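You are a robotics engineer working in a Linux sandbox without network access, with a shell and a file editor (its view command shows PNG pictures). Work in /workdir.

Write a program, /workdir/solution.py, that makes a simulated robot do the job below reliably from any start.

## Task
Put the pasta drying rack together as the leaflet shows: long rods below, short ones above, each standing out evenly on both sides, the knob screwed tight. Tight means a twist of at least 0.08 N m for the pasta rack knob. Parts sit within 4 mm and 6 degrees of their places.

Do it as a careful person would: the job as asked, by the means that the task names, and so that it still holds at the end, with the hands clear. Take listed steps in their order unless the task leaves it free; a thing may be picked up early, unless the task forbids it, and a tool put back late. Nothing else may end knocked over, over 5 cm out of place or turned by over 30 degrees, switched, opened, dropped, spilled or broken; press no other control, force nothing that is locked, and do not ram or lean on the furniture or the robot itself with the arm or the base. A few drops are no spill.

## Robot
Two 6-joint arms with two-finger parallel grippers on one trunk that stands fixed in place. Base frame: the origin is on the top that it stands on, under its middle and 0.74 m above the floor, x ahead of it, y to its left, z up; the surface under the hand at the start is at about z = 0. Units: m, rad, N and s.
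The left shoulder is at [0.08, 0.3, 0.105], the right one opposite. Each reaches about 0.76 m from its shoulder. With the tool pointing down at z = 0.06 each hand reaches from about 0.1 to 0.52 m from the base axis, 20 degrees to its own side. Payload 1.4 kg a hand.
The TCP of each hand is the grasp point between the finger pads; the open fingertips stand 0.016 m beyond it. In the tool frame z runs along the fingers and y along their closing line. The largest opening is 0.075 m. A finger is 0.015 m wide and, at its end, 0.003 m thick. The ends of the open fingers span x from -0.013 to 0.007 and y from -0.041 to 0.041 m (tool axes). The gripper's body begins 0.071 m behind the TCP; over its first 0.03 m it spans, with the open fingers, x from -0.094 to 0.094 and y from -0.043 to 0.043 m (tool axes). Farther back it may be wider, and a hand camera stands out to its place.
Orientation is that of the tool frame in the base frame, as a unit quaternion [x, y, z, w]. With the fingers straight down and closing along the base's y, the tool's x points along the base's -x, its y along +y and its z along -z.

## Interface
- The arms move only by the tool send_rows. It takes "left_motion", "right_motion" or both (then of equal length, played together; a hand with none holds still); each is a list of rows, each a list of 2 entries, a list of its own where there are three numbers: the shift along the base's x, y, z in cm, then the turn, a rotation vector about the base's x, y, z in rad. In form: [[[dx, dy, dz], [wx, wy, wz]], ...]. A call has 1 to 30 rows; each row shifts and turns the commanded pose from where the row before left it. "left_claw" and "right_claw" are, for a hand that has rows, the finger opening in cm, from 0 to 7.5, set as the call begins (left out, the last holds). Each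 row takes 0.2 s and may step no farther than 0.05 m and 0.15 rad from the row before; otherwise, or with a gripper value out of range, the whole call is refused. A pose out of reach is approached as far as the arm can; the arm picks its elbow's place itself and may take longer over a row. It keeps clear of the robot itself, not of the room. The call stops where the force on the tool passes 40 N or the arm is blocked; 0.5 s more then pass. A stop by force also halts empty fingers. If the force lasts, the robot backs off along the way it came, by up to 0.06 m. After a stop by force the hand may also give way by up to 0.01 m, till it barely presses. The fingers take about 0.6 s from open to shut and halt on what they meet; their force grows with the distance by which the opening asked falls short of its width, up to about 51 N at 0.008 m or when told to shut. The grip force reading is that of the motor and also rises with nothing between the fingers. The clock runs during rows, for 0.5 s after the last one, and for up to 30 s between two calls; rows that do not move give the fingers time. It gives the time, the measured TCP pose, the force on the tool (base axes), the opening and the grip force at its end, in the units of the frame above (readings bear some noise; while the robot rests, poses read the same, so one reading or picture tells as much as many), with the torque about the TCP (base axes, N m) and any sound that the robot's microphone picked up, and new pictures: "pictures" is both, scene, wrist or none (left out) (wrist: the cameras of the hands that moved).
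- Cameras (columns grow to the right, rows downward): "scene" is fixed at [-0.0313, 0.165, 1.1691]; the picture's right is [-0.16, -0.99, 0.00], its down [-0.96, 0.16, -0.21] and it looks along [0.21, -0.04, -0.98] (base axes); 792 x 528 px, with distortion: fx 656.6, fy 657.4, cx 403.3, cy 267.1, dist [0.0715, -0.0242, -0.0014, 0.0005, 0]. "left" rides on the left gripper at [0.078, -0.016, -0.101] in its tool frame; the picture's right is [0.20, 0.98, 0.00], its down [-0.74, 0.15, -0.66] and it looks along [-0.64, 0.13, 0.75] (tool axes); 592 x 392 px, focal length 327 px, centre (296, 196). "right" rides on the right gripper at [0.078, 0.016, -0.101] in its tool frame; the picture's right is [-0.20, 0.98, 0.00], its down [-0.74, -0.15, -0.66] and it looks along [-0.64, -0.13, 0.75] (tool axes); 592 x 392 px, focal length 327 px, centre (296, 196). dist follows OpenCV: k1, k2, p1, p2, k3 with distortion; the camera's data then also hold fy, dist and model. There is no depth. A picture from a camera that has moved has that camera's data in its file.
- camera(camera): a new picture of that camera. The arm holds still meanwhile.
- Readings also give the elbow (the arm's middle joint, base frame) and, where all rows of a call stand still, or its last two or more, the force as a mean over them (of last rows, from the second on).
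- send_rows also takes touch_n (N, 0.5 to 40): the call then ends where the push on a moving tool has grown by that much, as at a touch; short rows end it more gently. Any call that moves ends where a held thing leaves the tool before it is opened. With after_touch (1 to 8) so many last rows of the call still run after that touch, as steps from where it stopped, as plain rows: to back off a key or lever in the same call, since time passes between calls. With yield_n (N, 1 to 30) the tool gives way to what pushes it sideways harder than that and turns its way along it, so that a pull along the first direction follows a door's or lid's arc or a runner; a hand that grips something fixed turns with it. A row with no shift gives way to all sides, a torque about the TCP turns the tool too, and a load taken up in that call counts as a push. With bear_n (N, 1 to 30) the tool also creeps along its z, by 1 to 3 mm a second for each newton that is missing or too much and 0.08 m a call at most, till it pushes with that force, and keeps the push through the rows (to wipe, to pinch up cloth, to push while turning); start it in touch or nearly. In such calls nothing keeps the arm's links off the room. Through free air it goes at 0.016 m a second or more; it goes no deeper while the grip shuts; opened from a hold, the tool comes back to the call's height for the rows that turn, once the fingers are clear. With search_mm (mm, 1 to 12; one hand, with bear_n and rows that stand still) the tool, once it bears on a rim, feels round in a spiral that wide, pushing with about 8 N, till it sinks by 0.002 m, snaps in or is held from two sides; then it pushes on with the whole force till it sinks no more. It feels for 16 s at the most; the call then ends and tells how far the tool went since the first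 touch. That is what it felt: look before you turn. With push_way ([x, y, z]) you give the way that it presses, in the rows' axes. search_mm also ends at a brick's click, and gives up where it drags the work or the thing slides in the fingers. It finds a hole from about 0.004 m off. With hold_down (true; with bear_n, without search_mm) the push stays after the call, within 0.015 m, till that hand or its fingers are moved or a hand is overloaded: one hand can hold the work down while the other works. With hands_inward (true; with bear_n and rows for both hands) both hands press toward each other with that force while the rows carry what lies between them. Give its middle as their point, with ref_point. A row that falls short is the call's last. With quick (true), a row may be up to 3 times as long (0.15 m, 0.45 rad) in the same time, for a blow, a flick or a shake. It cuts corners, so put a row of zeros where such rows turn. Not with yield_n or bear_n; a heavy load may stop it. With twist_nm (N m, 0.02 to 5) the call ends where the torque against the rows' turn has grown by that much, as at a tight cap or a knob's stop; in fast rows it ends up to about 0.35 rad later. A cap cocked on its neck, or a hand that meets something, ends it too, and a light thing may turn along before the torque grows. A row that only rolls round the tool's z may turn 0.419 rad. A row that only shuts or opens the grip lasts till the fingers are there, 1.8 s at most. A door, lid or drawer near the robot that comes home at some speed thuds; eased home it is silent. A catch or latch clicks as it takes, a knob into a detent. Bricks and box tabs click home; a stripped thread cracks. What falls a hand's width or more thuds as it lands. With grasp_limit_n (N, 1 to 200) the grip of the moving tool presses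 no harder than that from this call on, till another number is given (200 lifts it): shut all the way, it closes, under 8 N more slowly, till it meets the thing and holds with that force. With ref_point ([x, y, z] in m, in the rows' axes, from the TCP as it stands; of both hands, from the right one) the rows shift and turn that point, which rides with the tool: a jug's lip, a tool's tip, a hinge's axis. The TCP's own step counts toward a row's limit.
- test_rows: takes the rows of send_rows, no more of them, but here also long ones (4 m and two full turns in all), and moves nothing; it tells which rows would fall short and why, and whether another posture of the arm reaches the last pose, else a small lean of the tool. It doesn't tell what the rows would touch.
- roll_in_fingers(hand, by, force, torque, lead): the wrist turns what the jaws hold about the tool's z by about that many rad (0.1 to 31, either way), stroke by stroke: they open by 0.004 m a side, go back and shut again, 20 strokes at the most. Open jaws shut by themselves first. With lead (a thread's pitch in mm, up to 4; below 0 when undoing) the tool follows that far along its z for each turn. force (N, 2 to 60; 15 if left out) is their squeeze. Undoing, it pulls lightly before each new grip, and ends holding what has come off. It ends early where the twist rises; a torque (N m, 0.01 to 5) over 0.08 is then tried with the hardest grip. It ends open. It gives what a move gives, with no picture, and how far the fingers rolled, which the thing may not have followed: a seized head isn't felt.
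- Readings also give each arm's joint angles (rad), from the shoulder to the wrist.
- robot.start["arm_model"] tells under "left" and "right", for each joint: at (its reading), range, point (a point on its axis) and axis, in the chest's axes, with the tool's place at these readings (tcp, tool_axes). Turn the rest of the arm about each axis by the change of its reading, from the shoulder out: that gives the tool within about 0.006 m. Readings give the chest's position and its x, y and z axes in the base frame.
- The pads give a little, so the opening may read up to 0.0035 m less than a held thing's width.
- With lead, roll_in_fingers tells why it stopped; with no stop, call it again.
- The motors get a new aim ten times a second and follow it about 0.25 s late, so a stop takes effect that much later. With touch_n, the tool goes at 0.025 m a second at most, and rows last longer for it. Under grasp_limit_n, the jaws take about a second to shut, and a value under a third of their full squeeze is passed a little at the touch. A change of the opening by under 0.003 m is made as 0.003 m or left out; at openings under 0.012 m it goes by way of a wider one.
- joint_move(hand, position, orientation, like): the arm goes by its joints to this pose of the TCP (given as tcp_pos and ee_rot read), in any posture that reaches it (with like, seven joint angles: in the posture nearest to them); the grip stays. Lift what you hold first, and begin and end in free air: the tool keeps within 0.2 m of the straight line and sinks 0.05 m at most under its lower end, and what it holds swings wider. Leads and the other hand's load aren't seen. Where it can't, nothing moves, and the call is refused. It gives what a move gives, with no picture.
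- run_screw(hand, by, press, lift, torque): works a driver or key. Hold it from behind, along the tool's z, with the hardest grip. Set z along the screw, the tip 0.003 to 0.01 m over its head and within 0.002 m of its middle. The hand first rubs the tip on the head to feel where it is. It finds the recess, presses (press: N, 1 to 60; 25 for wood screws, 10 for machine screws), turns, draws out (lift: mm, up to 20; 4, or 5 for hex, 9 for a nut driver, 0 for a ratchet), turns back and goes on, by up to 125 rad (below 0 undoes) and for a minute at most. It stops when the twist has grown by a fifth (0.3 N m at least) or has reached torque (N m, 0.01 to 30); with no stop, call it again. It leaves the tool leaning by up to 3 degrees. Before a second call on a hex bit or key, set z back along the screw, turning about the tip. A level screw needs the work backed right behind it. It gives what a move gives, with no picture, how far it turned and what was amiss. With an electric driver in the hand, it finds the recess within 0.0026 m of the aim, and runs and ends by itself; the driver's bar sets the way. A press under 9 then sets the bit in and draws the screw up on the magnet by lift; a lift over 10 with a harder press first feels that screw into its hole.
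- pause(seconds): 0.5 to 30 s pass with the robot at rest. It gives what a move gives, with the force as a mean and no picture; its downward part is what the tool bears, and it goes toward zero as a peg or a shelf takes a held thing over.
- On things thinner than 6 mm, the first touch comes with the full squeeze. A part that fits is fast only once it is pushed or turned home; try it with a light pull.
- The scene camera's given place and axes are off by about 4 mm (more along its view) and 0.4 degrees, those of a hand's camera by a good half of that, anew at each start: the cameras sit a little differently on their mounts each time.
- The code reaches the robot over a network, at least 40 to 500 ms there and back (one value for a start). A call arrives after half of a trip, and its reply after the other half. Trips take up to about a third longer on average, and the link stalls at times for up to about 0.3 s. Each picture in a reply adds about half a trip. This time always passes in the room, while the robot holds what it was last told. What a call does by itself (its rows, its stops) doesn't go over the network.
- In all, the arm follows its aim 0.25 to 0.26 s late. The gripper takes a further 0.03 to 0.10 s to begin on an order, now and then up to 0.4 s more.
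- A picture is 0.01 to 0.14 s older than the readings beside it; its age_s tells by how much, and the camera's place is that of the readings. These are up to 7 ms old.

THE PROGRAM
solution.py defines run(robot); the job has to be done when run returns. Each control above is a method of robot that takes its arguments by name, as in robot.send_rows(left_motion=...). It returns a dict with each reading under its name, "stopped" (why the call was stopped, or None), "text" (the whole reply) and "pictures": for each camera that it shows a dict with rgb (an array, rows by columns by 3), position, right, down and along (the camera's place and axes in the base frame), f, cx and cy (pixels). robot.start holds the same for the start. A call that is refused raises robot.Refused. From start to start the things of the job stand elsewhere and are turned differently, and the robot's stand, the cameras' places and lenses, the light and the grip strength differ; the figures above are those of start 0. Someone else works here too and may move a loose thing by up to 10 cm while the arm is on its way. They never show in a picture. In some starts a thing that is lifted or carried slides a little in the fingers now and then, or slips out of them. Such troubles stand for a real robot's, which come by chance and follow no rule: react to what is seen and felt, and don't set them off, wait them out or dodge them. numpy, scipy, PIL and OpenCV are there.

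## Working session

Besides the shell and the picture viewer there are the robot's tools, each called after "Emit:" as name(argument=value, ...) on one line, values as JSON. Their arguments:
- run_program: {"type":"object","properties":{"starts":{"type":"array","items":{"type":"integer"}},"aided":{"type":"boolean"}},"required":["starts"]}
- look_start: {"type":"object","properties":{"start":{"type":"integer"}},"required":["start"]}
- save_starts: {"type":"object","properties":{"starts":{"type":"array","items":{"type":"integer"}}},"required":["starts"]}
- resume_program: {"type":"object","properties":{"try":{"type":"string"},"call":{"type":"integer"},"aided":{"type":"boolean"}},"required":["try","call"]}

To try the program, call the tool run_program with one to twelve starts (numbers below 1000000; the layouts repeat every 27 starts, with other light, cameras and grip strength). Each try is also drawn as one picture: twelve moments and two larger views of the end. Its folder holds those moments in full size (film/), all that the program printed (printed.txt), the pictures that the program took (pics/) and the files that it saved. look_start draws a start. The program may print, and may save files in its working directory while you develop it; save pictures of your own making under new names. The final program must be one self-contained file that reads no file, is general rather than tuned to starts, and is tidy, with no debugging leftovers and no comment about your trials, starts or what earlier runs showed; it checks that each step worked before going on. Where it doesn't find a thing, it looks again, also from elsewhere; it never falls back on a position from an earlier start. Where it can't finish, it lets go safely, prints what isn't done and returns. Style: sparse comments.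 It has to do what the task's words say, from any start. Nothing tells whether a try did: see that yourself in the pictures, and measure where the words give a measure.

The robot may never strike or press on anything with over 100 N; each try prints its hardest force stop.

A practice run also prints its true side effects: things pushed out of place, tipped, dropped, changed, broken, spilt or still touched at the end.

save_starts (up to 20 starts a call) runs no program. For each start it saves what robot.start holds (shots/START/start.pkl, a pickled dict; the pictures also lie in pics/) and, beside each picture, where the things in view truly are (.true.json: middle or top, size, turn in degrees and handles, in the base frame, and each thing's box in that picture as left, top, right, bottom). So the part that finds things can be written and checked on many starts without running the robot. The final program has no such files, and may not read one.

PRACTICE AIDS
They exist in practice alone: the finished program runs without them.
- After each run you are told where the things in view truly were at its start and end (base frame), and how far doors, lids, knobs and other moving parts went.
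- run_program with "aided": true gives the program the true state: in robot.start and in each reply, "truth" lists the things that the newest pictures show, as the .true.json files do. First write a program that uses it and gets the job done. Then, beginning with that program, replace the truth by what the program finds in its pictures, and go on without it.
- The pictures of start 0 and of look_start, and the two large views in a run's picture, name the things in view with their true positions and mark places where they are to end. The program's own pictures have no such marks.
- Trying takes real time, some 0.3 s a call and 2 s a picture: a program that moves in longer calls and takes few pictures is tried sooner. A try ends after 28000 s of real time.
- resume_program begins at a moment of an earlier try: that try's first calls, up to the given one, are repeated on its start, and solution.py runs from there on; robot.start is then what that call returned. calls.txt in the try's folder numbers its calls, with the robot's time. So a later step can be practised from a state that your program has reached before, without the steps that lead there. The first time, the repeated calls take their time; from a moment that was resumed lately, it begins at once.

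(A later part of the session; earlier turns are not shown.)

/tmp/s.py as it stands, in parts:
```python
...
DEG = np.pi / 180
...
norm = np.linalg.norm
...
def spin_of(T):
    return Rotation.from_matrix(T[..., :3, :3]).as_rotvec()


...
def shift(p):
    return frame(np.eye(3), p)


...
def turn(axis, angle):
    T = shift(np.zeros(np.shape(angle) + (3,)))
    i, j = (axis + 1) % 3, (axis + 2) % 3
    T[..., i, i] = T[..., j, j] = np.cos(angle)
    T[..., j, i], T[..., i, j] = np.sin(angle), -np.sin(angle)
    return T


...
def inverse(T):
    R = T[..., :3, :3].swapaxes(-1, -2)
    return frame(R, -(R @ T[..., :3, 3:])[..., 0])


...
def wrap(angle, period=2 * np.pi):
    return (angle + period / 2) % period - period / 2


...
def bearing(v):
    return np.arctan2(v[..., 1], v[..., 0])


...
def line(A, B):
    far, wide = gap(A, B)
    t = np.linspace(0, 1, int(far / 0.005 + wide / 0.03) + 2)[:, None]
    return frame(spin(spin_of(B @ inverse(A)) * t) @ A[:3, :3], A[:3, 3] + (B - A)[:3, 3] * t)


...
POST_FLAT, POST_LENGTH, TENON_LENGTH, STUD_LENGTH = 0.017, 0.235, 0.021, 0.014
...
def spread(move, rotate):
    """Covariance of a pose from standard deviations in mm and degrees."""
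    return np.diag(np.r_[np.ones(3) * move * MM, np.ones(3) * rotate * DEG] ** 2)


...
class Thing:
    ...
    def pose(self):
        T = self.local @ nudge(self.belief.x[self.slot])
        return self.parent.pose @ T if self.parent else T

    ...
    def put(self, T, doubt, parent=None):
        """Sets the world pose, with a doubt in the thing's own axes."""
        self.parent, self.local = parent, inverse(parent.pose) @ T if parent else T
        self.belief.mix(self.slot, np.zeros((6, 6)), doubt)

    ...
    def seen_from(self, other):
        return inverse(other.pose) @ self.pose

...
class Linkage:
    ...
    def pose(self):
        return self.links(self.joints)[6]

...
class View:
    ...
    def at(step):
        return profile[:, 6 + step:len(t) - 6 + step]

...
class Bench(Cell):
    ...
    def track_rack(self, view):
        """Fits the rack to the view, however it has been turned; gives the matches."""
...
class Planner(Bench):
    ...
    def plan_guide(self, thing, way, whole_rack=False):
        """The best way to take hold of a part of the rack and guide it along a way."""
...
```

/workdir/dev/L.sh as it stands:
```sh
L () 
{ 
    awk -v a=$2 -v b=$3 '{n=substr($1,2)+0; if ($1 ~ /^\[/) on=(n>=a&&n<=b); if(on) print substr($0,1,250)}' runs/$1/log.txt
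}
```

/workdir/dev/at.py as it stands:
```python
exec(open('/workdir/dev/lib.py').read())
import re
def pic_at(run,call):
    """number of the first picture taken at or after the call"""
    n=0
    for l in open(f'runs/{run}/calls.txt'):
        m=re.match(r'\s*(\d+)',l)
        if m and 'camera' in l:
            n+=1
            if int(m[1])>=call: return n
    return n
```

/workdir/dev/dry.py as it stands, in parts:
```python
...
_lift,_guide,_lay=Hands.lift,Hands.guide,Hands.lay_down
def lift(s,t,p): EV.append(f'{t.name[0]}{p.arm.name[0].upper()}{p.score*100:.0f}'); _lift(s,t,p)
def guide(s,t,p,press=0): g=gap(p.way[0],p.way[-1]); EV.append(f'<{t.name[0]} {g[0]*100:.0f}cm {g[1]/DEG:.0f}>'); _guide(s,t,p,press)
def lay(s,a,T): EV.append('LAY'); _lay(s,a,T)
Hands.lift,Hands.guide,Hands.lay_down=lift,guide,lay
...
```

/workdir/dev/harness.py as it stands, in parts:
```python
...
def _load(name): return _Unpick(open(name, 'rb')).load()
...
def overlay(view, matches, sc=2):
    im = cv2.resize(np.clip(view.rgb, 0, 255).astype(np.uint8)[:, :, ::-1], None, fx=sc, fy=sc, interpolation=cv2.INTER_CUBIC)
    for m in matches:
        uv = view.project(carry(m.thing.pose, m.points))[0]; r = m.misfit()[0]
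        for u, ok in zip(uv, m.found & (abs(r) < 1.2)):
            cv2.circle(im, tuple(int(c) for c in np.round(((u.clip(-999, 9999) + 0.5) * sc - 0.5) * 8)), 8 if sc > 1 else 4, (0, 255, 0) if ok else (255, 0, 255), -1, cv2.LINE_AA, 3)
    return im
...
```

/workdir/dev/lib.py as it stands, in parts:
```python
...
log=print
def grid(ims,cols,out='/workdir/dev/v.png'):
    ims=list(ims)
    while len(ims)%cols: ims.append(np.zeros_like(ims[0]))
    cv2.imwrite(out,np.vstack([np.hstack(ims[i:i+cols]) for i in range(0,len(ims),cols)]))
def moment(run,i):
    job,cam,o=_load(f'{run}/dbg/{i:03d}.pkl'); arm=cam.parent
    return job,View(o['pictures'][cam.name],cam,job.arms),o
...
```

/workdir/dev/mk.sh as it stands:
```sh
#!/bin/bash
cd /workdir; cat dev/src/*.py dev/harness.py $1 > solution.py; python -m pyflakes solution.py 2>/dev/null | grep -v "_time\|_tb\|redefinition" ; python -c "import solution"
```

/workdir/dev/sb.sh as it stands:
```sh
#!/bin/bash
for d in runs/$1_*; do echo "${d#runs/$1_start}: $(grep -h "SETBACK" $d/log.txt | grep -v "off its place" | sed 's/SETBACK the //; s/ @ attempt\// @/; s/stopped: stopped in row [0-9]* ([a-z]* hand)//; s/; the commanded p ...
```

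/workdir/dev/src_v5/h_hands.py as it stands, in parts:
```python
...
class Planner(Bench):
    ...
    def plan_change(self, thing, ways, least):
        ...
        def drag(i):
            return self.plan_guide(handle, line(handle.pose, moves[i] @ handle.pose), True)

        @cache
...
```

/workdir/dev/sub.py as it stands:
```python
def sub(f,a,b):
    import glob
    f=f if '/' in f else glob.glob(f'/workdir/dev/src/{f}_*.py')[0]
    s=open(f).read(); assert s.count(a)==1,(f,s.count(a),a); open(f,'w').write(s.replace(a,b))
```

```bash
cd /workdir && python - <<'E'
exec(open('dev/sub.py').read())
sub('h','''            return self.plan_guide(handle, line(handle.pose, moves[i] @ handle.pose), True)
''','''            end = moves[i] @ handle.pose
            if handle is self.foot:  # the fingertips have play in the socket
                way = (end - handle.pose)[:3, 3]
                end = shift(way * 0.012 / max(norm(way), 0.03)) @ end @ turn(Z, spin_of(moves[i])[2].clip(-15 * DEG, 15 * DEG))
            return self.plan_guide(handle, line(handle.pose, end), True)
''')
s=open('dev/dry.py').read()
s=s.replace("_guide(s,t,p,press)\n","""_guide(s,t,p,press); short(s,t,p)
def short(s,t,p):
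    if t is s.foot:
        w=(p.way[-1]-p.way[0])[:3,3]; t.put(shift(-w*0.012/max(norm(w),0.03))@t.pose@turn(Z,-spin_of(inverse(p.way[0])@p.way[-1])[2].clip(-15*DEG,15*DEG)),spread(1,0.3))
""")
open('dev/dry.py','w').write(s)
E
(TRACE=1 TRIES=4 timeout 550 python dev/dry.py 11 12 1 5 2>&1 | tail -5) & (TRACE=1 TRIES=4 timeout 550 python dev/dry.py 23 8 14 6 2>&1 | tail -5); wait; dev/mk.sh dev/x10.py
```

```text
23 <f 8cm 65> pR77 LAY pR34 lR65 <p 0cm 50> lL71 lR52 lR31 <p 0cm 25> sR70 sR63 sR41 kR16 orbit90r | sim 1074 pics 170 cpu 117
8 <f 4cm 40> pR61 <p 0cm 50> lL84 lL40 lL32 <p 0cm 50> lL67 sR79 sR82 sR57 kR27 LAY kR32 orbit104r | sim 875 pics 143 cpu 63
14 <f 7cm 65> pR65 lL47 <p 0cm 75> lL83 lL42 <p 0cm 75> lL85 sR74 sR68 sR30 !!the short rod does not get even @['att', 'fit_rod']!! kR75 LAY kL16 orbit76l | sim 1136 pics 181 cpu 105
6 <f 5cm 0> pR85 <p 0cm 25> lL65 lL71 lL80 <p 0cm 50> lL83 sR71 sR83 sR41 kR16 orbit104r | sim 909 pics 150 cpu 73
11 <f 0cm 40> pR59 lL85 lL71 <p 0cm 50> lL77 <p 0cm 50> lL77 sR76 sR72 sR25 kR39 LAY kL21 orbit90l | sim 1049 pics 168 cpu 111
12 <f 0cm 65> pR66 lL67 lL81 lL55 <p 0cm 50> lL68 sL78 sR51 <p 0cm 25> sL72 kL36 orbit104l | sim 894 pics 142 cpu 57
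1 <f 5cm 40> pR26 LAY pR49 lL27 <p 0cm 50> lL84 <p 0cm 25> lL75 <p 0cm 50> lL77 sR68 sR82 <p 0cm 25> sR62 kR81 LAY kL16 orbit90l | sim 1121 pics 173 cpu 135
5 pR28 lL84 <p 4cm 25> lL56 <p 0cm 75> lL54 lR28 sR73 sR44 <p 0cm 50> sR58 kR20 orbit104r | sim 971 pics 164 cpu 79
```

Emit:
run_program(starts=[112,113,114,115,116,117,118,119,120,121,122,123], aided=false)

```text
start 112: the program ran to its end; ended at 1771 s after 618 calls; force stops 0; side effects: none; picture: runs/035_start112/film.png
truly, at the start (base frame, m): pasta rack foot middle [0.22, 0.058, 0.015], turned -101.0 degrees; pasta rack post middle [0.43, -0.195, 0.017], turned -147.0 degrees; long drying rod middle [0.202, 0.328, 0.018], turned -81.0 degrees; long drying rod middle [0.247, 0.335, 0.018], turned -81.0 degrees; long drying rod middle [0.292, 0.343, 0.018], turned -81.0 degrees; long drying rod middle [0.338, 0.35, 0.018], turned -81.0 degrees; short drying rod middle [0.186, -0.231, 0.018], turned -81.0 degrees; short drying rod middle [0.231, -0.223, 0.018], turned -81.0 degrees; short drying rod middle [0.276, -0.216, 0.018], turned -81.0 degrees; pasta rack knob middle [0.255, -0.398, 0.016], turned 63.0 degrees; long rod rest middle [0.27, 0.339, 0.009], turned -81.0 degrees; pasta rack leaflet middle [0.579, 0.241, 0.133], turned -84.0 degrees; short rod rest middle [0.231, -0.223, 0.009], turned -81.0 degrees
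truly, at the end (base frame, m): pasta rack foot middle [0.209, 0.039, 0.015], turned -75.0 degrees; pasta rack post middle [0.209, 0.039, 0.144], turned 104.0 degrees; long drying rod middle [0.209, 0.039, 0.166], turned 58.0 degrees; long drying rod middle [0.209, 0.039, 0.139], turned -167.0 degrees; long drying rod middle [0.211, 0.038, 0.112], turned 148.0 degrees; long drying rod middle [0.209, 0.039, 0.085], turned 103.0 degrees; short drying rod middle [0.209, 0.039, 0.247], turned -166.0 degrees; short drying rod middle [0.209, 0.038, 0.22], turned 148.0 degrees; short drying rod middle [0.208, 0.04, 0.193], turned 103.0 degrees; pasta rack knob middle [0.209, 0.039, 0.281], turned 84.0 degrees; long rod rest middle [0.27, 0.339, 0.009], turned -81.0 degrees; pasta rack leaflet middle [0.579, 0.241, 0.133], turned -84.0 degrees; short rod rest middle [0.23, -0.223, 0.009], turned -82.0 degrees

start 113: the program ran to its end; ended at 1851 s after 640 calls; force stops 0; side effects: none; picture: runs/035_start113/film.png
truly, at the start (base frame, m): pasta rack foot middle [0.246, -0.085, 0.015], turned -124.0 degrees; pasta rack post middle [0.465, -0.353, 0.017], turned -127.0 degrees; long drying rod middle [0.162, 0.197, 0.018], turned -78.0 degrees; long drying rod middle [0.207, 0.207, 0.018], turned -78.0 degrees; long drying rod middle [0.252, 0.216, 0.018], turned -78.0 degrees; long drying rod middle [0.298, 0.225, 0.018], turned -78.0 degrees; short drying rod middle [0.257, -0.363, 0.018], turned -66.0 degrees; short drying rod middle [0.299, -0.344, 0.018], turned -66.0 degrees; short drying rod middle [0.341, -0.326, 0.018], turned -66.0 degrees; pasta rack knob middle [0.352, -0.49, 0.016], turned 134.0 degrees; short rod rest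 middle [0.299, -0.344, 0.009], turned -66.0 degrees; pasta rack leaflet middle [0.558, 0.167, 0.133], turned -105.0 degrees; long rod rest middle [0.23, 0.211, 0.009], turned -78.0 degrees
truly, at the end (base frame, m): pasta rack foot middle [0.27, -0.094, 0.015], turned 152.0 degrees; pasta rack post middle [0.27, -0.094, 0.144], turned -29.0 degrees; long drying rod middle [0.27, -0.093, 0.166], turned -74.0 degrees; long drying rod middle [0.269, -0.094, 0.139], turned -119.0 degrees; long drying rod middle [0.269, -0.093, 0.112], turned 16.0 degrees; long drying rod middle [0.27, -0.094, 0.085], turned 151.0 degrees; short drying rod middle [0.268, -0.093, 0.193], turned -28.0 degrees; short drying rod middle [0.269, -0.094, 0.22], turned -164.0 degrees; short drying rod middle [0.27, -0.093, 0.247], turned -119.0 degrees; pasta rack knob middle [0.27, -0.094, 0.281], turned 46.0 degrees; short rod rest middle [0.298, -0.344, 0.009], turned -66.0 degrees; long rod rest middle [0.229, 0.211, 0.009], turned -79.0 degrees; pasta rack leaflet middle [0.559, 0.166, 0.133], turned -104.0 degrees

start 114: the program ran to its end; ended at 2417 s after 764 calls; force stops 0; side effects: none; picture: runs/035_start114/film.png
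truly, at the start (base frame, m): pasta rack foot middle [0.191, 0.043, 0.015], turned -59.0 degrees; pasta rack post middle [0.458, -0.225, 0.017], turned -139.0 degrees; long drying rod middle [0.213, 0.342, 0.018], turned -76.0 degrees; long drying rod middle [0.258, 0.353, 0.018], turned -76.0 degrees; long drying rod middle [0.302, 0.364, 0.018], turned -76.0 degrees; long drying rod middle [0.347, 0.375, 0.018], turned -76.0 degrees; short drying rod middle [0.253, -0.223, 0.018], turned -124.0 degrees; short drying rod middle [0.291, -0.249, 0.018], turned -124.0 degrees; short drying rod middle [0.329, -0.275, 0.018], turned -124.0 degrees; pasta rack knob middle [0.356, -0.495, 0.016], turned 121.0 degrees; short rod rest middle [0.291, -0.249, 0.009], turned -124.0 degrees; long rod rest middle [0.28, 0.359, 0.009], turned -76.0 degrees; pasta rack leaflet middle [0.598, 0.163, 0.133], turned -77.0 degrees
truly, at the end (base frame, m): pasta rack foot middle [0.267, 0.081, 0.015], turned 135.0 degrees; pasta rack post middle [0.267, 0.081, 0.144], turned -45.0 degrees; long drying rod middle [0.267, 0.082, 0.166], turned -91.0 degrees; long drying rod middle [0.267, 0.081, 0.085], turned -45.0 degrees; short drying rod middle [0.268, 0.082, 0.247], turned 44.0 degrees; short drying rod middle [0.269, 0.082, 0.22], turned -1.0 degrees; short drying rod middle [0.266, 0.083, 0.193], turned 135.0 degrees; pasta rack knob middle [0.267, 0.081, 0.281], turned 169.0 degrees; short rod rest middle [0.291, -0.249, 0.009], turned -124.0 degrees; long rod rest middle [0.278, 0.358, 0.009], turned -77.0 degrees; pasta rack leaflet middle [0.598, 0.163, 0.133], turned -77.0 degrees

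start 115: the program ran to its end; ended at 2325 s after 797 calls; force stops 0; side effects: none; picture: runs/035_start115/film.png
truly, at the start (base frame, m): pasta rack foot middle [0.198, 0.002, 0.015], turned 59.0 degrees; pasta rack post middle [0.517, -0.246, 0.017], turned -150.0 degrees; long drying rod middle [0.204, 0.309, 0.018], turned -100.0 degrees; long drying rod middle [0.249, 0.301, 0.018], turned -100.0 degrees; long drying rod middle [0.294, 0.293, 0.018], turned -100.0 degrees; long drying rod middle [0.34, 0.285, 0.018], turned -100.0 degrees; short drying rod middle [0.25, -0.248, 0.018], turned -99.0 degrees; short drying rod middle [0.295, -0.255, 0.018], turned -99.0 degrees; short drying rod middle [0.341, -0.262, 0.018], turned -99.0 degrees; pasta rack knob middle [0.293, -0.435, 0.016], turned 43.0 degrees; short rod rest middle [0.295, -0.255, 0.009], turned -99.0 degrees; long rod rest middle [0.272, 0.297, 0.009], turned -100.0 degrees; pasta rack leaflet middle [0.587, 0.222, 0.133], turned -108.0 degrees
truly, at the end (base frame, m): pasta rack foot middle [0.271, -0.005, 0.015], turned 135.0 degrees; pasta rack post middle [0.271, -0.005, 0.144], turned 135.0 degrees; long drying rod middle [0.272, -0.006, 0.112], turned -1.0 degrees; long drying rod middle [0.272, -0.005, 0.166], turned 89.0 degrees; long drying rod middle [0.272, -0.005, 0.139], turned 43.0 degrees; long drying rod middle [0.271, -0.005, 0.085], turned 134.0 degrees; short drying rod middle [0.271, -0.005, 0.193], turned -45.0 degrees; short drying rod middle [0.271, -0.006, 0.22], turned -1.0 degrees; short drying rod middle [0.271, -0.007, 0.247], turned -135.0 degrees; pasta rack knob middle [0.271, -0.005, 0.281], turned 133.0 degrees; short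 rod rest middle [0.296, -0.255, 0.009], turned -99.0 degrees; long rod rest middle [0.274, 0.294, 0.009], turned -98.0 degrees; pasta rack leaflet middle [0.587, 0.222, 0.133], turned -108.0 degrees
the knob does not get tight; trying again

start 116: the program ran to its end; ended at 2220 s after 768 calls; force stops 0; side effects: none; picture: runs/035_start116/film.png
truly, at the start (base frame, m): pasta rack foot middle [0.289, -0.047, 0.015], turned -22.0 degrees; pasta rack post middle [0.443, -0.4, 0.017], turned -120.0 degrees; long drying rod middle [0.222, 0.267, 0.018], turned -89.0 degrees; long drying rod middle [0.268, 0.267, 0.018], turned -89.0 degrees; long drying rod middle [0.314, 0.268, 0.018], turned -89.0 degrees; long drying rod middle [0.36, 0.269, 0.018], turned -89.0 degrees; short drying rod middle [0.26, -0.299, 0.018], turned -94.0 degrees; short drying rod middle [0.306, -0.302, 0.018], turned -94.0 degrees; short drying rod middle [0.352, -0.305, 0.018], turned -94.0 degrees; pasta rack knob middle [0.188, -0.264, 0.016], turned 68.0 degrees; short rod rest middle [0.306, -0.302, 0.009], turned -94.0 degrees; long rod rest middle [0.291, 0.268, 0.009], turned -89.0 degrees; pasta rack leaflet middle [0.583, 0.047, 0.133], turned -93.0 degrees
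truly, at the end (base frame, m): pasta rack foot middle [0.286, 0.004, 0.015], turned -31.0 degrees; pasta rack post middle [0.286, 0.004, 0.144], turned 148.0 degrees; long drying rod middle [0.285, 0.005, 0.085], turned -33.0 degrees; long drying rod middle [0.286, 0.004, 0.112], turned -167.0 degrees; long drying rod middle [0.286, 0.005, 0.166], turned 103.0 degrees; long drying rod middle [0.286, 0.004, 0.139], turned -122.0 degrees; short drying rod middle [0.286, 0.004, 0.247], turned -121.0 degrees; short drying rod middle [0.285, 0.003, 0.22], turned -167.0 degrees; short drying rod middle [0.285, 0.005, 0.193], turned 147.0 degrees; pasta rack knob middle [0.286, 0.004, 0.281], turned -26.0 degrees; long rod rest middle [0.29, 0.268, 0.009], turned -90.0 degrees; short rod rest middle [0.306, -0.301, 0.009], turned -94.0 degrees
the left arm stopped: stopped in row 5 (left hand): the held thing left the tool; the commanded pose is now the measured one; trying again

start 117: the program ran to its end; ended at 2147 s after 721 calls; force stops 0; side effects: none; picture: runs/035_start117/film.png
truly, at the start (base frame, m): pasta rack foot middle [0.246, 0.059, 0.015], turned -95.0 degrees; pasta rack post middle [0.443, -0.197, 0.017], turned -115.0 degrees; long drying rod middle [0.237, 0.359, 0.018], turned -81.0 degrees; long drying rod middle [0.283, 0.367, 0.018], turned -81.0 degrees; long drying rod middle [0.328, 0.374, 0.018], turned -81.0 degrees; long drying rod middle [0.373, 0.381, 0.018], turned -81.0 degrees; short drying rod middle [0.248, -0.195, 0.018], turned -87.0 degrees; short drying rod middle [0.294, -0.192, 0.018], turned -87.0 degrees; short drying rod middle [0.34, -0.189, 0.018], turned -87.0 degrees; pasta rack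 knob middle [0.181, -0.183, 0.016], turned 107.0 degrees; long rod rest middle [0.305, 0.37, 0.009], turned -81.0 degrees; short rod rest middle [0.294, -0.192, 0.009], turned -87.0 degrees; pasta rack leaflet middle [0.584, 0.183, 0.133], turned -93.0 degrees
truly, at the end (base frame, m): pasta rack foot middle [0.247, 0.036, 0.015], turned 113.0 degrees; pasta rack post middle [0.247, 0.036, 0.144], turned -67.0 degrees; long drying rod middle [0.247, 0.035, 0.166], turned 67.0 degrees; long drying rod middle [0.246, 0.037, 0.085], turned -66.0 degrees; short drying rod middle [0.247, 0.036, 0.247], turned -159.0 degrees; short drying rod middle [0.247, 0.036, 0.22], turned 158.0 degrees; short drying rod middle [0.247, 0.036, 0.193], turned 112.0 degrees; pasta rack knob middle [0.247, 0.036, 0.281], turned -105.0 degrees; short rod rest middle [0.293, -0.192, 0.009], turned -86.0 degrees; long rod rest middle [0.306, 0.37, 0.009], turned -81.0 degrees; pasta rack leaflet middle [0.584, 0.183, 0.133], turned -93.0 degrees

start 118: the program ran to its end; ended at 2325 s after 784 calls; force stops 0; side effects: none; picture: runs/035_start118/film.png
truly, at the start (base frame, m): pasta rack foot middle [0.313, 0.05, 0.015], turned -72.0 degrees; pasta rack post middle [0.424, -0.307, 0.017], turned -139.0 degrees; long drying rod middle [0.213, 0.364, 0.018], turned -101.0 degrees; long drying rod middle [0.259, 0.355, 0.018], turned -101.0 degrees; long drying rod middle [0.304, 0.347, 0.018], turned -101.0 degrees; long drying rod middle [0.349, 0.338, 0.018], turned -101.0 degrees; short drying rod middle [0.197, -0.232, 0.018], turned -99.0 degrees; short drying rod middle [0.243, -0.239, 0.018], turned -99.0 degrees; short drying rod middle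 [0.288, -0.247, 0.018], turned -99.0 degrees; pasta rack knob middle [0.632, -0.253, 0.016], turned 106.0 degrees; long rod rest middle [0.281, 0.351, 0.009], turned -101.0 degrees; pasta rack leaflet middle [0.563, 0.217, 0.133], turned -88.0 degrees; short rod rest middle [0.243, -0.239, 0.009], turned -99.0 degrees
truly, at the end (base frame, m): pasta rack foot middle [0.363, 0.053, 0.015], turned -174.0 degrees; pasta rack post middle [0.363, 0.053, 0.144], turned 5.0 degrees; long drying rod middle [0.364, 0.052, 0.139], turned 95.0 degrees; long drying rod middle [0.364, 0.053, 0.112], turned 50.0 degrees; long drying rod middle [0.364, 0.053, 0.085], turned 6.0 degrees; long drying rod middle [0.362, 0.054, 0.166], turned 139.0 degrees; short drying rod middle [0.364, 0.053, 0.247], turned -85.0 degrees; short drying rod middle [0.363, 0.053, 0.193], turned 5.0 degrees; short drying rod middle [0.363, 0.053, 0.22], turned -131.0 degrees; pasta rack knob middle [0.363, 0.053, 0.281], turned -110.0 degrees; long rod rest middle [0.281, 0.351, 0.009], turned -101.0 degrees; short rod rest middle [0.242, -0.24, 0.009], turned -100.0 degrees; pasta rack leaflet middle [0.563, 0.217, 0.133], turned -88.0 degrees
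the right arm cannot go that way; trying again
the right arm stopped: stopped in row 14 (right hand): the held thing left the tool; the commanded pose is now the measured one; trying again

start 119: the program ran to its end; ended at 1944 s after 676 calls; force stops 0; side effects: none; picture: runs/035_start119/film.png
truly, at the start (base frame, m): pasta rack foot middle [0.266, 0.092, 0.015], turned -171.0 degrees; pasta rack post middle [0.451, -0.063, 0.017], turned -139.0 degrees; long drying rod middle [0.227, 0.387, 0.018], turned -89.0 degrees; long drying rod middle [0.273, 0.388, 0.018], turned -89.0 degrees; long drying rod middle [0.319, 0.388, 0.018], turned -89.0 degrees; long drying rod middle [0.365, 0.389, 0.018], turned -89.0 degrees; short drying rod middle [0.214, -0.177, 0.018], turned -69.0 degrees; short drying rod middle [0.257, -0.161, 0.018], turned -69.0 degrees; short drying rod middle [0.299, -0.144, 0.018], turned -69.0 degrees; pasta rack knob middle [0.525, -0.029, 0.016], turned 13.0 degrees; long rod rest middle [0.296, 0.388, 0.009], turned -89.0 degrees; short rod rest middle [0.257, -0.161, 0.009], turned -69.0 degrees; pasta rack leaflet middle [0.646, 0.302, 0.133], turned -80.0 degrees
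truly, at the end (base frame, m): pasta rack foot middle [0.223, 0.073, 0.015], turned -152.0 degrees; pasta rack post middle [0.224, 0.073, 0.144], turned 28.0 degrees; long drying rod middle [0.223, 0.072, 0.112], turned 73.0 degrees; long drying rod middle [0.225, 0.072, 0.166], turned -18.0 degrees; long drying rod middle [0.224, 0.073, 0.139], turned -63.0 degrees; long drying rod middle [0.222, 0.073, 0.085], turned 28.0 degrees; short drying rod middle [0.223, 0.073, 0.22], turned -107.0 degrees; short drying rod middle [0.223, 0.073, 0.247], turned 118.0 degrees; short drying rod middle [0.223, 0.073, 0.193], turned -152.0 degrees; pasta rack knob middle [0.224, 0.073, 0.281], turned 10.0 degrees; long rod rest middle [0.297, 0.388, 0.009], turned -89.0 degrees; short rod rest middle [0.256, -0.161, 0.009], turned -70.0 degrees; pasta rack leaflet middle [0.646, 0.302, 0.133], turned -80.0 degrees

start 120: the program ran to its end; ended at 2484 s after 836 calls; force stops 0; side effects: none; picture: runs/035_start120/film.png
truly, at the start (base frame, m): pasta rack foot middle [0.393, 0.245, 0.015], turned 178.0 degrees; pasta rack post middle [0.401, -0.09, 0.017], turned -129.0 degrees; long drying rod middle [0.2, 0.56, 0.018], turned -82.0 degrees; long drying rod middle [0.246, 0.567, 0.018], turned -82.0 degrees; long drying rod middle [0.291, 0.573, 0.018], turned -82.0 degrees; long drying rod middle [0.337, 0.58, 0.018], turned -82.0 degrees; short drying rod middle [0.182, 0.069, 0.018], turned -119.0 degrees; short drying rod middle [0.223, 0.047, 0.018], turned -119.0 degrees; short drying rod middle [0.263, 0.025, 0.018], turned -119.0 degrees; pasta rack knob middle [0.262, -0.211, 0.016], turned 141.0 degrees; pasta rack leaflet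 middle [0.636, 0.472, 0.133], turned -95.0 degrees; short rod rest middle [0.223, 0.047, 0.009], turned -119.0 degrees; long rod rest middle [0.268, 0.57, 0.009], turned -82.0 degrees
truly, at the end (base frame, m): pasta rack foot middle [0.397, 0.231, 0.015], turned 150.0 degrees; pasta rack post middle [0.397, 0.231, 0.144], turned -31.0 degrees; long drying rod middle [0.397, 0.23, 0.166], turned 104.0 degrees; long drying rod middle [0.397, 0.231, 0.139], turned 59.0 degrees; long drying rod middle [0.397, 0.231, 0.112], turned 14.0 degrees; long drying rod middle [0.396, 0.232, 0.085], turned 150.0 degrees; short drying rod middle [0.397, 0.231, 0.22], turned -165.0 degrees; short drying rod middle [0.397, 0.231, 0.193], turned -30.0 degrees; short drying rod middle [0.396, 0.231, 0.247], turned 59.0 degrees; pasta rack knob middle [0.397, 0.231, 0.281], turned 138.0 degrees; short rod rest middle [0.223, 0.047, 0.009], turned -119.0 degrees; long rod rest middle [0.268, 0.57, 0.009], turned -82.0 degrees
the short rod cannot be seen at its place; trying again

start 121: the program ran to its end; ended at 1641 s after 615 calls; force stops 0; side effects: none; picture: runs/035_start121/film.png
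truly, at the start (base frame, m): pasta rack foot middle [0.263, -0.021, 0.015], turned 178.0 degrees; pasta rack post middle [0.442, -0.306, 0.017], turned -119.0 degrees; long drying rod middle [0.281, 0.291, 0.018], turned -80.0 degrees; long drying rod middle [0.326, 0.299, 0.018], turned -80.0 degrees; long drying rod middle [0.371, 0.307, 0.018], turned -80.0 degrees; long drying rod middle [0.416, 0.315, 0.018], turned -80.0 degrees; short drying rod middle [0.213, -0.241, 0.018], turned -100.0 degrees; short drying rod middle [0.259, -0.249, 0.018], turned -100.0 degrees; short drying rod middle [0.304, -0.257, 0.018], turned -100.0 degrees; pasta rack knob middle [0.46, -0.133, 0.016], turned 100.0 degrees; long rod rest middle [0.348, 0.303, 0.009], turned -80.0 degrees; short rod rest middle [0.259, -0.249, 0.009], turned -100.0 degrees; pasta rack leaflet middle [0.597, 0.386, 0.133], turned -99.0 degrees
truly, at the end (base frame, m): pasta rack foot middle [0.298, -0.017, 0.015], turned 85.0 degrees; pasta rack post middle [0.298, -0.017, 0.144], turned -96.0 degrees; long drying rod middle [0.299, -0.018, 0.112], turned -53.0 degrees; long drying rod middle [0.298, -0.017, 0.166], turned -140.0 degrees; long drying rod middle [0.297, -0.017, 0.139], turned 173.0 degrees; long drying rod middle [0.298, -0.016, 0.085], turned -98.0 degrees; short drying rod middle [0.298, -0.017, 0.247], turned 172.0 degrees; short drying rod middle [0.298, -0.017, 0.22], turned -52.0 degrees; short drying rod middle [0.298, -0.015, 0.193], turned -95.0 degrees; pasta rack knob middle [0.298, -0.017, 0.281], turned -10.0 degrees; long rod rest middle [0.348, 0.303, 0.009], turned -80.0 degrees; pasta rack leaflet middle [0.597, 0.386, 0.133], turned -99.0 degrees

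start 122: the program ran to its end; ended at 2267 s after 789 calls; force stops 0; side effects: none; picture: runs/035_start122/film.png
truly, at the start (base frame, m): pasta rack foot middle [0.21, 0.175, 0.015], turned -180.0 degrees; pasta rack post middle [0.427, -0.178, 0.017], turned -151.0 degrees; long drying rod middle [0.227, 0.468, 0.018], turned -81.0 degrees; long drying rod middle [0.272, 0.476, 0.018], turned -81.0 degrees; long drying rod middle [0.318, 0.483, 0.018], turned -81.0 degrees; long drying rod middle [0.363, 0.491, 0.018], turned -81.0 degrees; short drying rod middle [0.192, -0.099, 0.018], turned -76.0 degrees; short drying rod middle [0.237, -0.088, 0.018], turned -76.0 degrees; short drying rod middle [0.282, -0.077, 0.018], turned -76.0 degrees; pasta rack knob middle [0.238, -0.277, 0.016], turned -113.0 degrees; long rod rest middle [0.295, 0.479, 0.009], turned -81.0 degrees; short rod rest middle [0.237, -0.088, 0.009], turned -76.0 degrees; pasta rack leaflet middle [0.529, 0.393, 0.133], turned -94.0 degrees
truly, at the end (base frame, m): pasta rack foot middle [0.281, 0.142, 0.015], turned 5.0 degrees; pasta rack post middle [0.281, 0.142, 0.144], turned -176.0 degrees; long drying rod middle [0.281, 0.143, 0.166], turned 139.0 degrees; long drying rod middle [0.281, 0.141, 0.139], turned -86.0 degrees; long drying rod middle [0.281, 0.142, 0.112], turned -131.0 degrees; long drying rod middle [0.28, 0.142, 0.085], turned -176.0 degrees; short drying rod middle [0.281, 0.14, 0.247], turned 94.0 degrees; short drying rod middle [0.281, 0.142, 0.22], turned -131.0 degrees; short drying rod middle [0.281, 0.142, 0.193], turned -176.0 degrees; pasta rack knob middle [0.281, 0.142, 0.281], turned -15.0 degrees; short rod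 rest middle [0.237, -0.088, 0.009], turned -77.0 degrees; pasta rack leaflet middle [0.529, 0.393, 0.133], turned -94.0 degrees; long rod rest middle [0.294, 0.479, 0.009], turned -81.0 degrees

start 123: the program ran to its end; ended at 1742 s after 609 calls; force stops 0; side effects: none; picture: runs/035_start123/film.png
truly, at the start (base frame, m): pasta rack foot middle [0.389, -0.037, 0.015], turned -101.0 degrees; pasta rack post middle [0.47, -0.329, 0.017], turned -149.0 degrees; long drying rod middle [0.305, 0.292, 0.018], turned -107.0 degrees; long drying rod middle [0.349, 0.279, 0.018], turned -107.0 degrees; long drying rod middle [0.393, 0.265, 0.018], turned -107.0 degrees; long drying rod middle [0.437, 0.252, 0.018], turned -107.0 degrees; short drying rod middle [0.155, -0.16, 0.018], turned -94.0 degrees; short drying rod middle [0.201, -0.164, 0.018], turned -94.0 degrees; short drying rod middle [0.247, -0.167, 0.018], turned -94.0 degrees; pasta rack knob middle [0.342, -0.566, 0.016], turned -57.0 degrees; long rod rest middle [0.371, 0.272, 0.009], turned -107.0 degrees; short rod rest middle [0.201, -0.164, 0.009], turned -94.0 degrees; pasta rack leaflet middle [0.679, 0.205, 0.133], turned -90.0 degrees
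truly, at the end (base frame, m): pasta rack foot middle [0.396, -0.044, 0.015], turned 159.0 degrees; pasta rack post middle [0.396, -0.044, 0.144], turned -22.0 degrees; long drying rod middle [0.395, -0.044, 0.085], turned -22.0 degrees; long drying rod middle [0.395, -0.044, 0.112], turned 23.0 degrees; long drying rod middle [0.396, -0.044, 0.166], turned 112.0 degrees; long drying rod middle [0.396, -0.044, 0.139], turned -112.0 degrees; short drying rod middle [0.397, -0.044, 0.193], turned 157.0 degrees; short drying rod middle [0.396, -0.044, 0.247], turned -112.0 degrees; short drying rod middle [0.395, -0.044, 0.22], turned -156.0 degrees; pasta rack knob middle [0.396, -0.044, 0.281], turned 31.0 degrees; short rod rest middle [0.2, -0.163, 0.009], turned -95.0 degrees; long rod rest middle [0.371, 0.272, 0.009], turned -107.0 degrees
```

```bash
cd /workdir; dev/sb.sh 035; ls runs/035_start114/film | tr '\n' ' '; for s in 114 117; do grep "measure done" runs/035_start$s/log.txt | tail -7 | cut -c1-70; done; python - <<'E'
exec(open('/workdir/dev/lib.py').read())
ims=[]
for s in (114,117):
    F=sorted(glob.glob(f'runs/035_start{s}/film/*.png')); print(F[-3:])
    ims.append(cv2.resize(cv2.imread(F[-1]),(740,490),interpolation=cv2.INTER_AREA))
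grid(ims,2)
E
```

```text
112: 
113: 
114: 
115: [641] knob does not get tight @ run/run/attempt/attempt/fit_knob/tighten  
116: [237] left arm : the held thing left the tool @ present/move/travel  
117: 
118: [307] right arm cannot go that way @ present/settle/settle/glide/follow  [381] right arm : the held thing left the tool @ present/move/travel  
119: 
120: [439] short rod cannot be seen at its place @attempt/fit_rod/thread_rod/present  
121: 
122: 
123: 
00_0s.png 01_45s.png 02_118s.png 03_208s.png 04_335s.png 05_533s.png 06_829s.png 07_1037s.png 08_1283s.png 09_1585s.png 10_2062s.png 11_2417s.png [736 2305s] measure done [ -0.4   0.1  54.2 -23.8  87.6 -24. ] foot [2
[740 2319s] measure done [  0.2   0.7  81.5 -76.8  48.  -21. ] foot [2
[745 2338s] measure done [  0.1   0.1 108.4 -50.1  93.1  93.5] foot [2
[749 2355s] measure done [  0.5  -0.6 135.4  63.   64.2  -2. ] foot [2
[754 2374s] measure done [   1.9    0.   162.4 -101.6  -41.5  101.9] f
[758 2392s] measure done [ -1.1  -1.6 189.3 -73.  -95.6 118. ] foot [2
[762 2405s] measure done [  0.3  -1.  216.5  87.9  23.4 -24.5] foot [2
[691 2033s] measure done [  -1.8    0.    54.9  118.9  -13.7 -119.2] f
[695 2045s] measure done [  0.2   0.2  81.8  99.6  10.1 -77.9] foot [2
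[699 2056s] measure done [  0.4  -0.  108.8  82.2  43.9 -45.9] foot [2
[705 2079s] measure done [   0.6   -0.7  136.    73.6  -95.5 -119.7] f
[709 2095s] measure done [ -0.   -0.5 162.6  -2.8  90.   -3.8] foot [2
[714 2117s] measure done [  0.1   0.  189.5 -86.5 -91.6 126. ] foot [2
[719 2133s] measure done [  0.1  -0.1 216.5 -83.9  37.3  34.8] foot [2
['runs/035_start114/film/09_1585s.png', 'runs/035_start114/film/10_2062s.png', 'runs/035_start114/film/11_2417s.png']
['runs/035_start117/film/09_1463s.png', 'runs/035_start117/film/10_1807s.png', 'runs/035_start117/film/11_2147s.png']
```

View /workdir/dev/v.png

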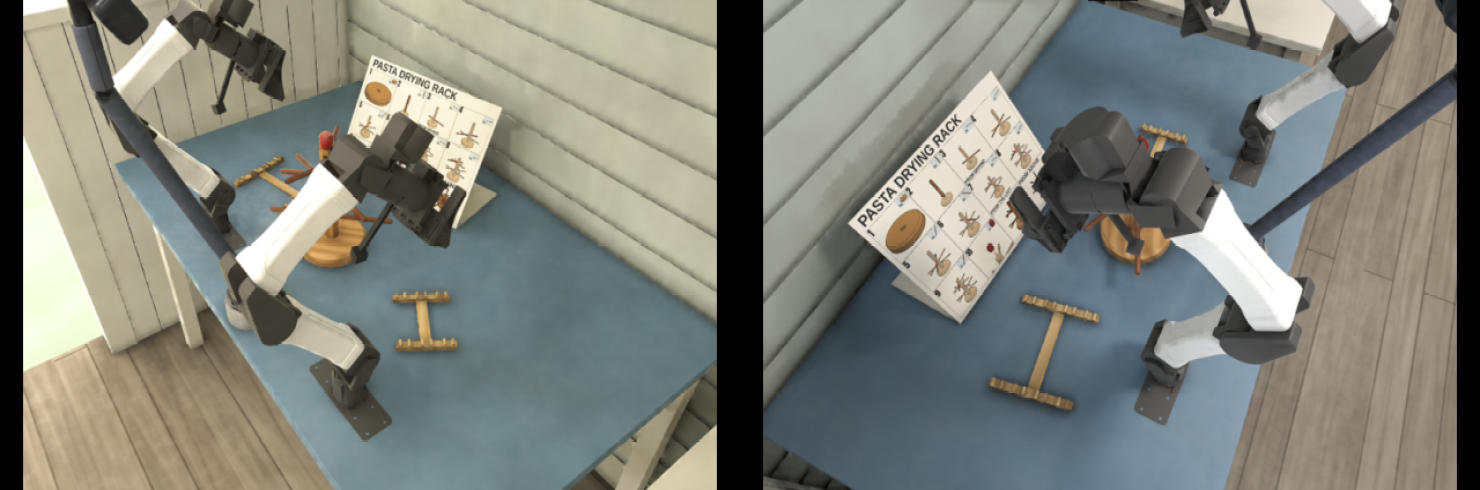

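```bash
cd /workdir && python - <<'E'
exec(open('/workdir/dev/at.py').read())
ims=[]
for s,c in ((114,740),(114,745),(117,695),(117,699)):
    b,v,o=moment(f'runs/035_start{s}',pic_at(f'035_start{s}',c)); ims.append(overlay(v,list(b.track_rack(v).values()),1))
grid(ims,2)
E
. dev/L.sh; L 035_start115 470 700 | grep -v "   fit\|park\|TRUTH" | cut -c1-150 | sed -n '/lift knob/,$p' | head -40
```

```text
(no output)
```

View /workdir/dev/v.png

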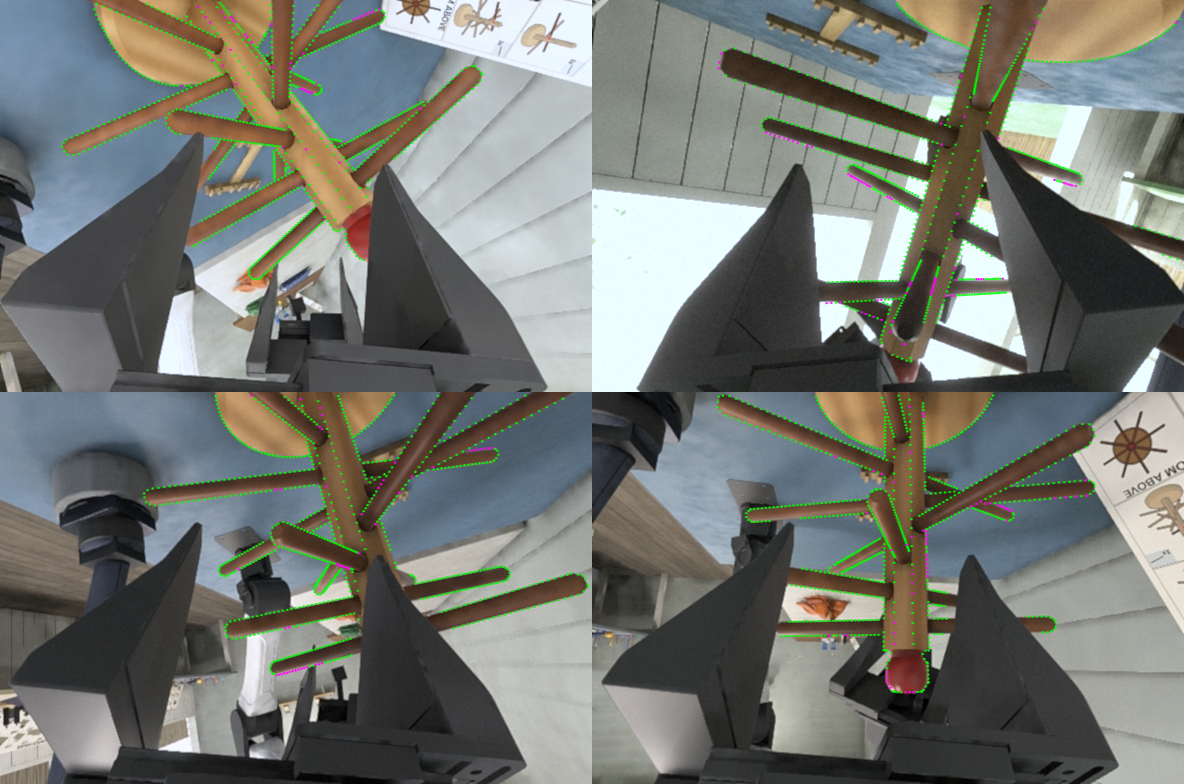

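```bash
cd /workdir && . dev/L.sh; L 035_start115 400 700 | grep -v "   fit\|park\|TRUTH" | cut -c1-130 | sed -n '/present knob/,$p' | head -24; cat > dev/t71.py <<'E'
exec(open('/workdir/dev/at.py').read())
for d in sorted(sum((glob.glob(f'runs/{r}*') for r in sys.argv[1:]),[])):
    L=open(d+'/log.txt').read().split('\n')
    a=[int(l.split()[0][1:]) for l in L if 'measure knob' in l][:1]; e=[int(l.split()[0][1:]) for l in L if 'CHECKPOINT fit_knob' in l]
    if not e: continue
    R=[]
    for i in range(pic_at(d[5:],a[-1])+4,pic_at(d[5:],e[0])):
        b=_load(f'{d}/dbg/{i+1:03d}.pkl')[0]
        R.append((bearing(b.foot.pose[:3,0])/DEG,(b.knob.seen_from(b.post)[2,3]-POST_LENGTH)*1e3))
    R=np.array(R); D=-wrap(np.diff(R[:,0]),360); k=np.argmax(abs(D)>4)
    print(d[5:],len(R),'drag from',k,' '.join(f'{x:.0f}' for x in D[k:]),'| h',np.round(R[0,1],1),' '.join(f'{x:.1f}' for x in R[k:,1]))
E
python dev/t71.py 035
```

```text
[452 1272s] present knob
[455 1283s] glance done True progress [-25.4   4.1] doubt [1.4  0.24 0.3 ]
[457 1289s] glance done True progress [-26.6   4. ] doubt [1.15 0.27 0.18]
[458 1293s] settle done progress [-6.9  1.6] doubt [1.22 0.52 0.48]
[460 1298s] glance done True progress [-7.1  1.6] doubt [0.41 0.39 0.18]
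[460 1298s] settle done progress [-7.1  1.6] doubt [0.41 0.39 0.18]
[461 1298s] glance done True progress [-7.1  1.6] doubt [0.38 0.39 0.16]
[462 1298s] glance done True progress [-6.6  1.9] doubt [0.23 0.09 0.11]
[463 1305s] settle done progress [-4.3  0.2] doubt [0.42 0.44 0.38]
[468 1322s] glance done True progress [7.8 0.6] doubt [0.71 0.82 0.32]
[471 1336s] leave progress [7.9 2.9] doubt [0.86 1.   0.62]
[471 1336s] release right
[473 1340s] measure knob
[477 1352s] measure done [ -0.1  -0.3 240.8   1.   -0.2  -0.1] foot [238.1  12.7  -0.   -0.1   0.  -49.3]
[641 1866s] SETBACK the knob does not get tight @ run/run/attempt/attempt/fit_knob/tighten 
[641 1866s] recover 
[641 1866s] release left
[643 1870s] measure knob
[651 1894s] measure done [  0.6  -0.2 234.8  -0.7  -2.7 -15.7] foot [266.8  -1.5  -0.1  -0.1   0.  -93. ]
[668 1939s] release left
[670 1947s] CHECKPOINT fit_knob
[670 1947s] measure long rod
[674 1958s] measure done [-0.  -0.1 54.8 22.2 87.8 20.6] foot [268.9  -6.1  -0.1   0.    0.1 132.8]
[674 1958s] CHECKPOINT fit_rod0b
035_start112 22 drag from 19 65 103 | h 5.9 0.4 0.0 -0.3
035_start113 25 drag from 22 19 101 | h 5.8 0.3 0.1 -0.2
035_start114 26 drag from 23 80 89 | h 5.8 0.2 -0.3 -0.5
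035_start115 39 drag from 19 42 2 -1 0 0 -0 0 0 -0 -0 -0 0 -0 -0 0 -0 -0 44 90 | h 5.7 0.1 0.0 -0.0 -0.2 -0.2 0.0 0.1 0.0 0.1 0.3 0.1 0.2 0.2 0.2 -0.5 -0.2 -0.1 -0.1 -0.2 -0.3
035_start116 22 drag from 19 17 92 | h 5.9 0.3 0.2 -0.1
035_start117 22 drag from 19 35 90 | h 5.9 0.4 0.0 -0.2
035_start118 24 drag from 19 15 2 23 98 | h 5.9 0.3 0.1 -0.0 0.3 0.0
035_start119 25 drag from 22 17 57 | h 5.9 0.2 0.0 -0.1
035_start120 22 drag from 19 43 95 | h 5.9 0.3 0.2 -0.0
035_start121 25 drag from 22 19 74 | h 5.8 0.2 -0.0 -0.3
035_start122 25 drag from 22 15 90 | h 5.9 0.5 0.2 0.0
035_start123 25 drag from 22 11 90 | h 5.8 0.5 0.1 -0.2
```

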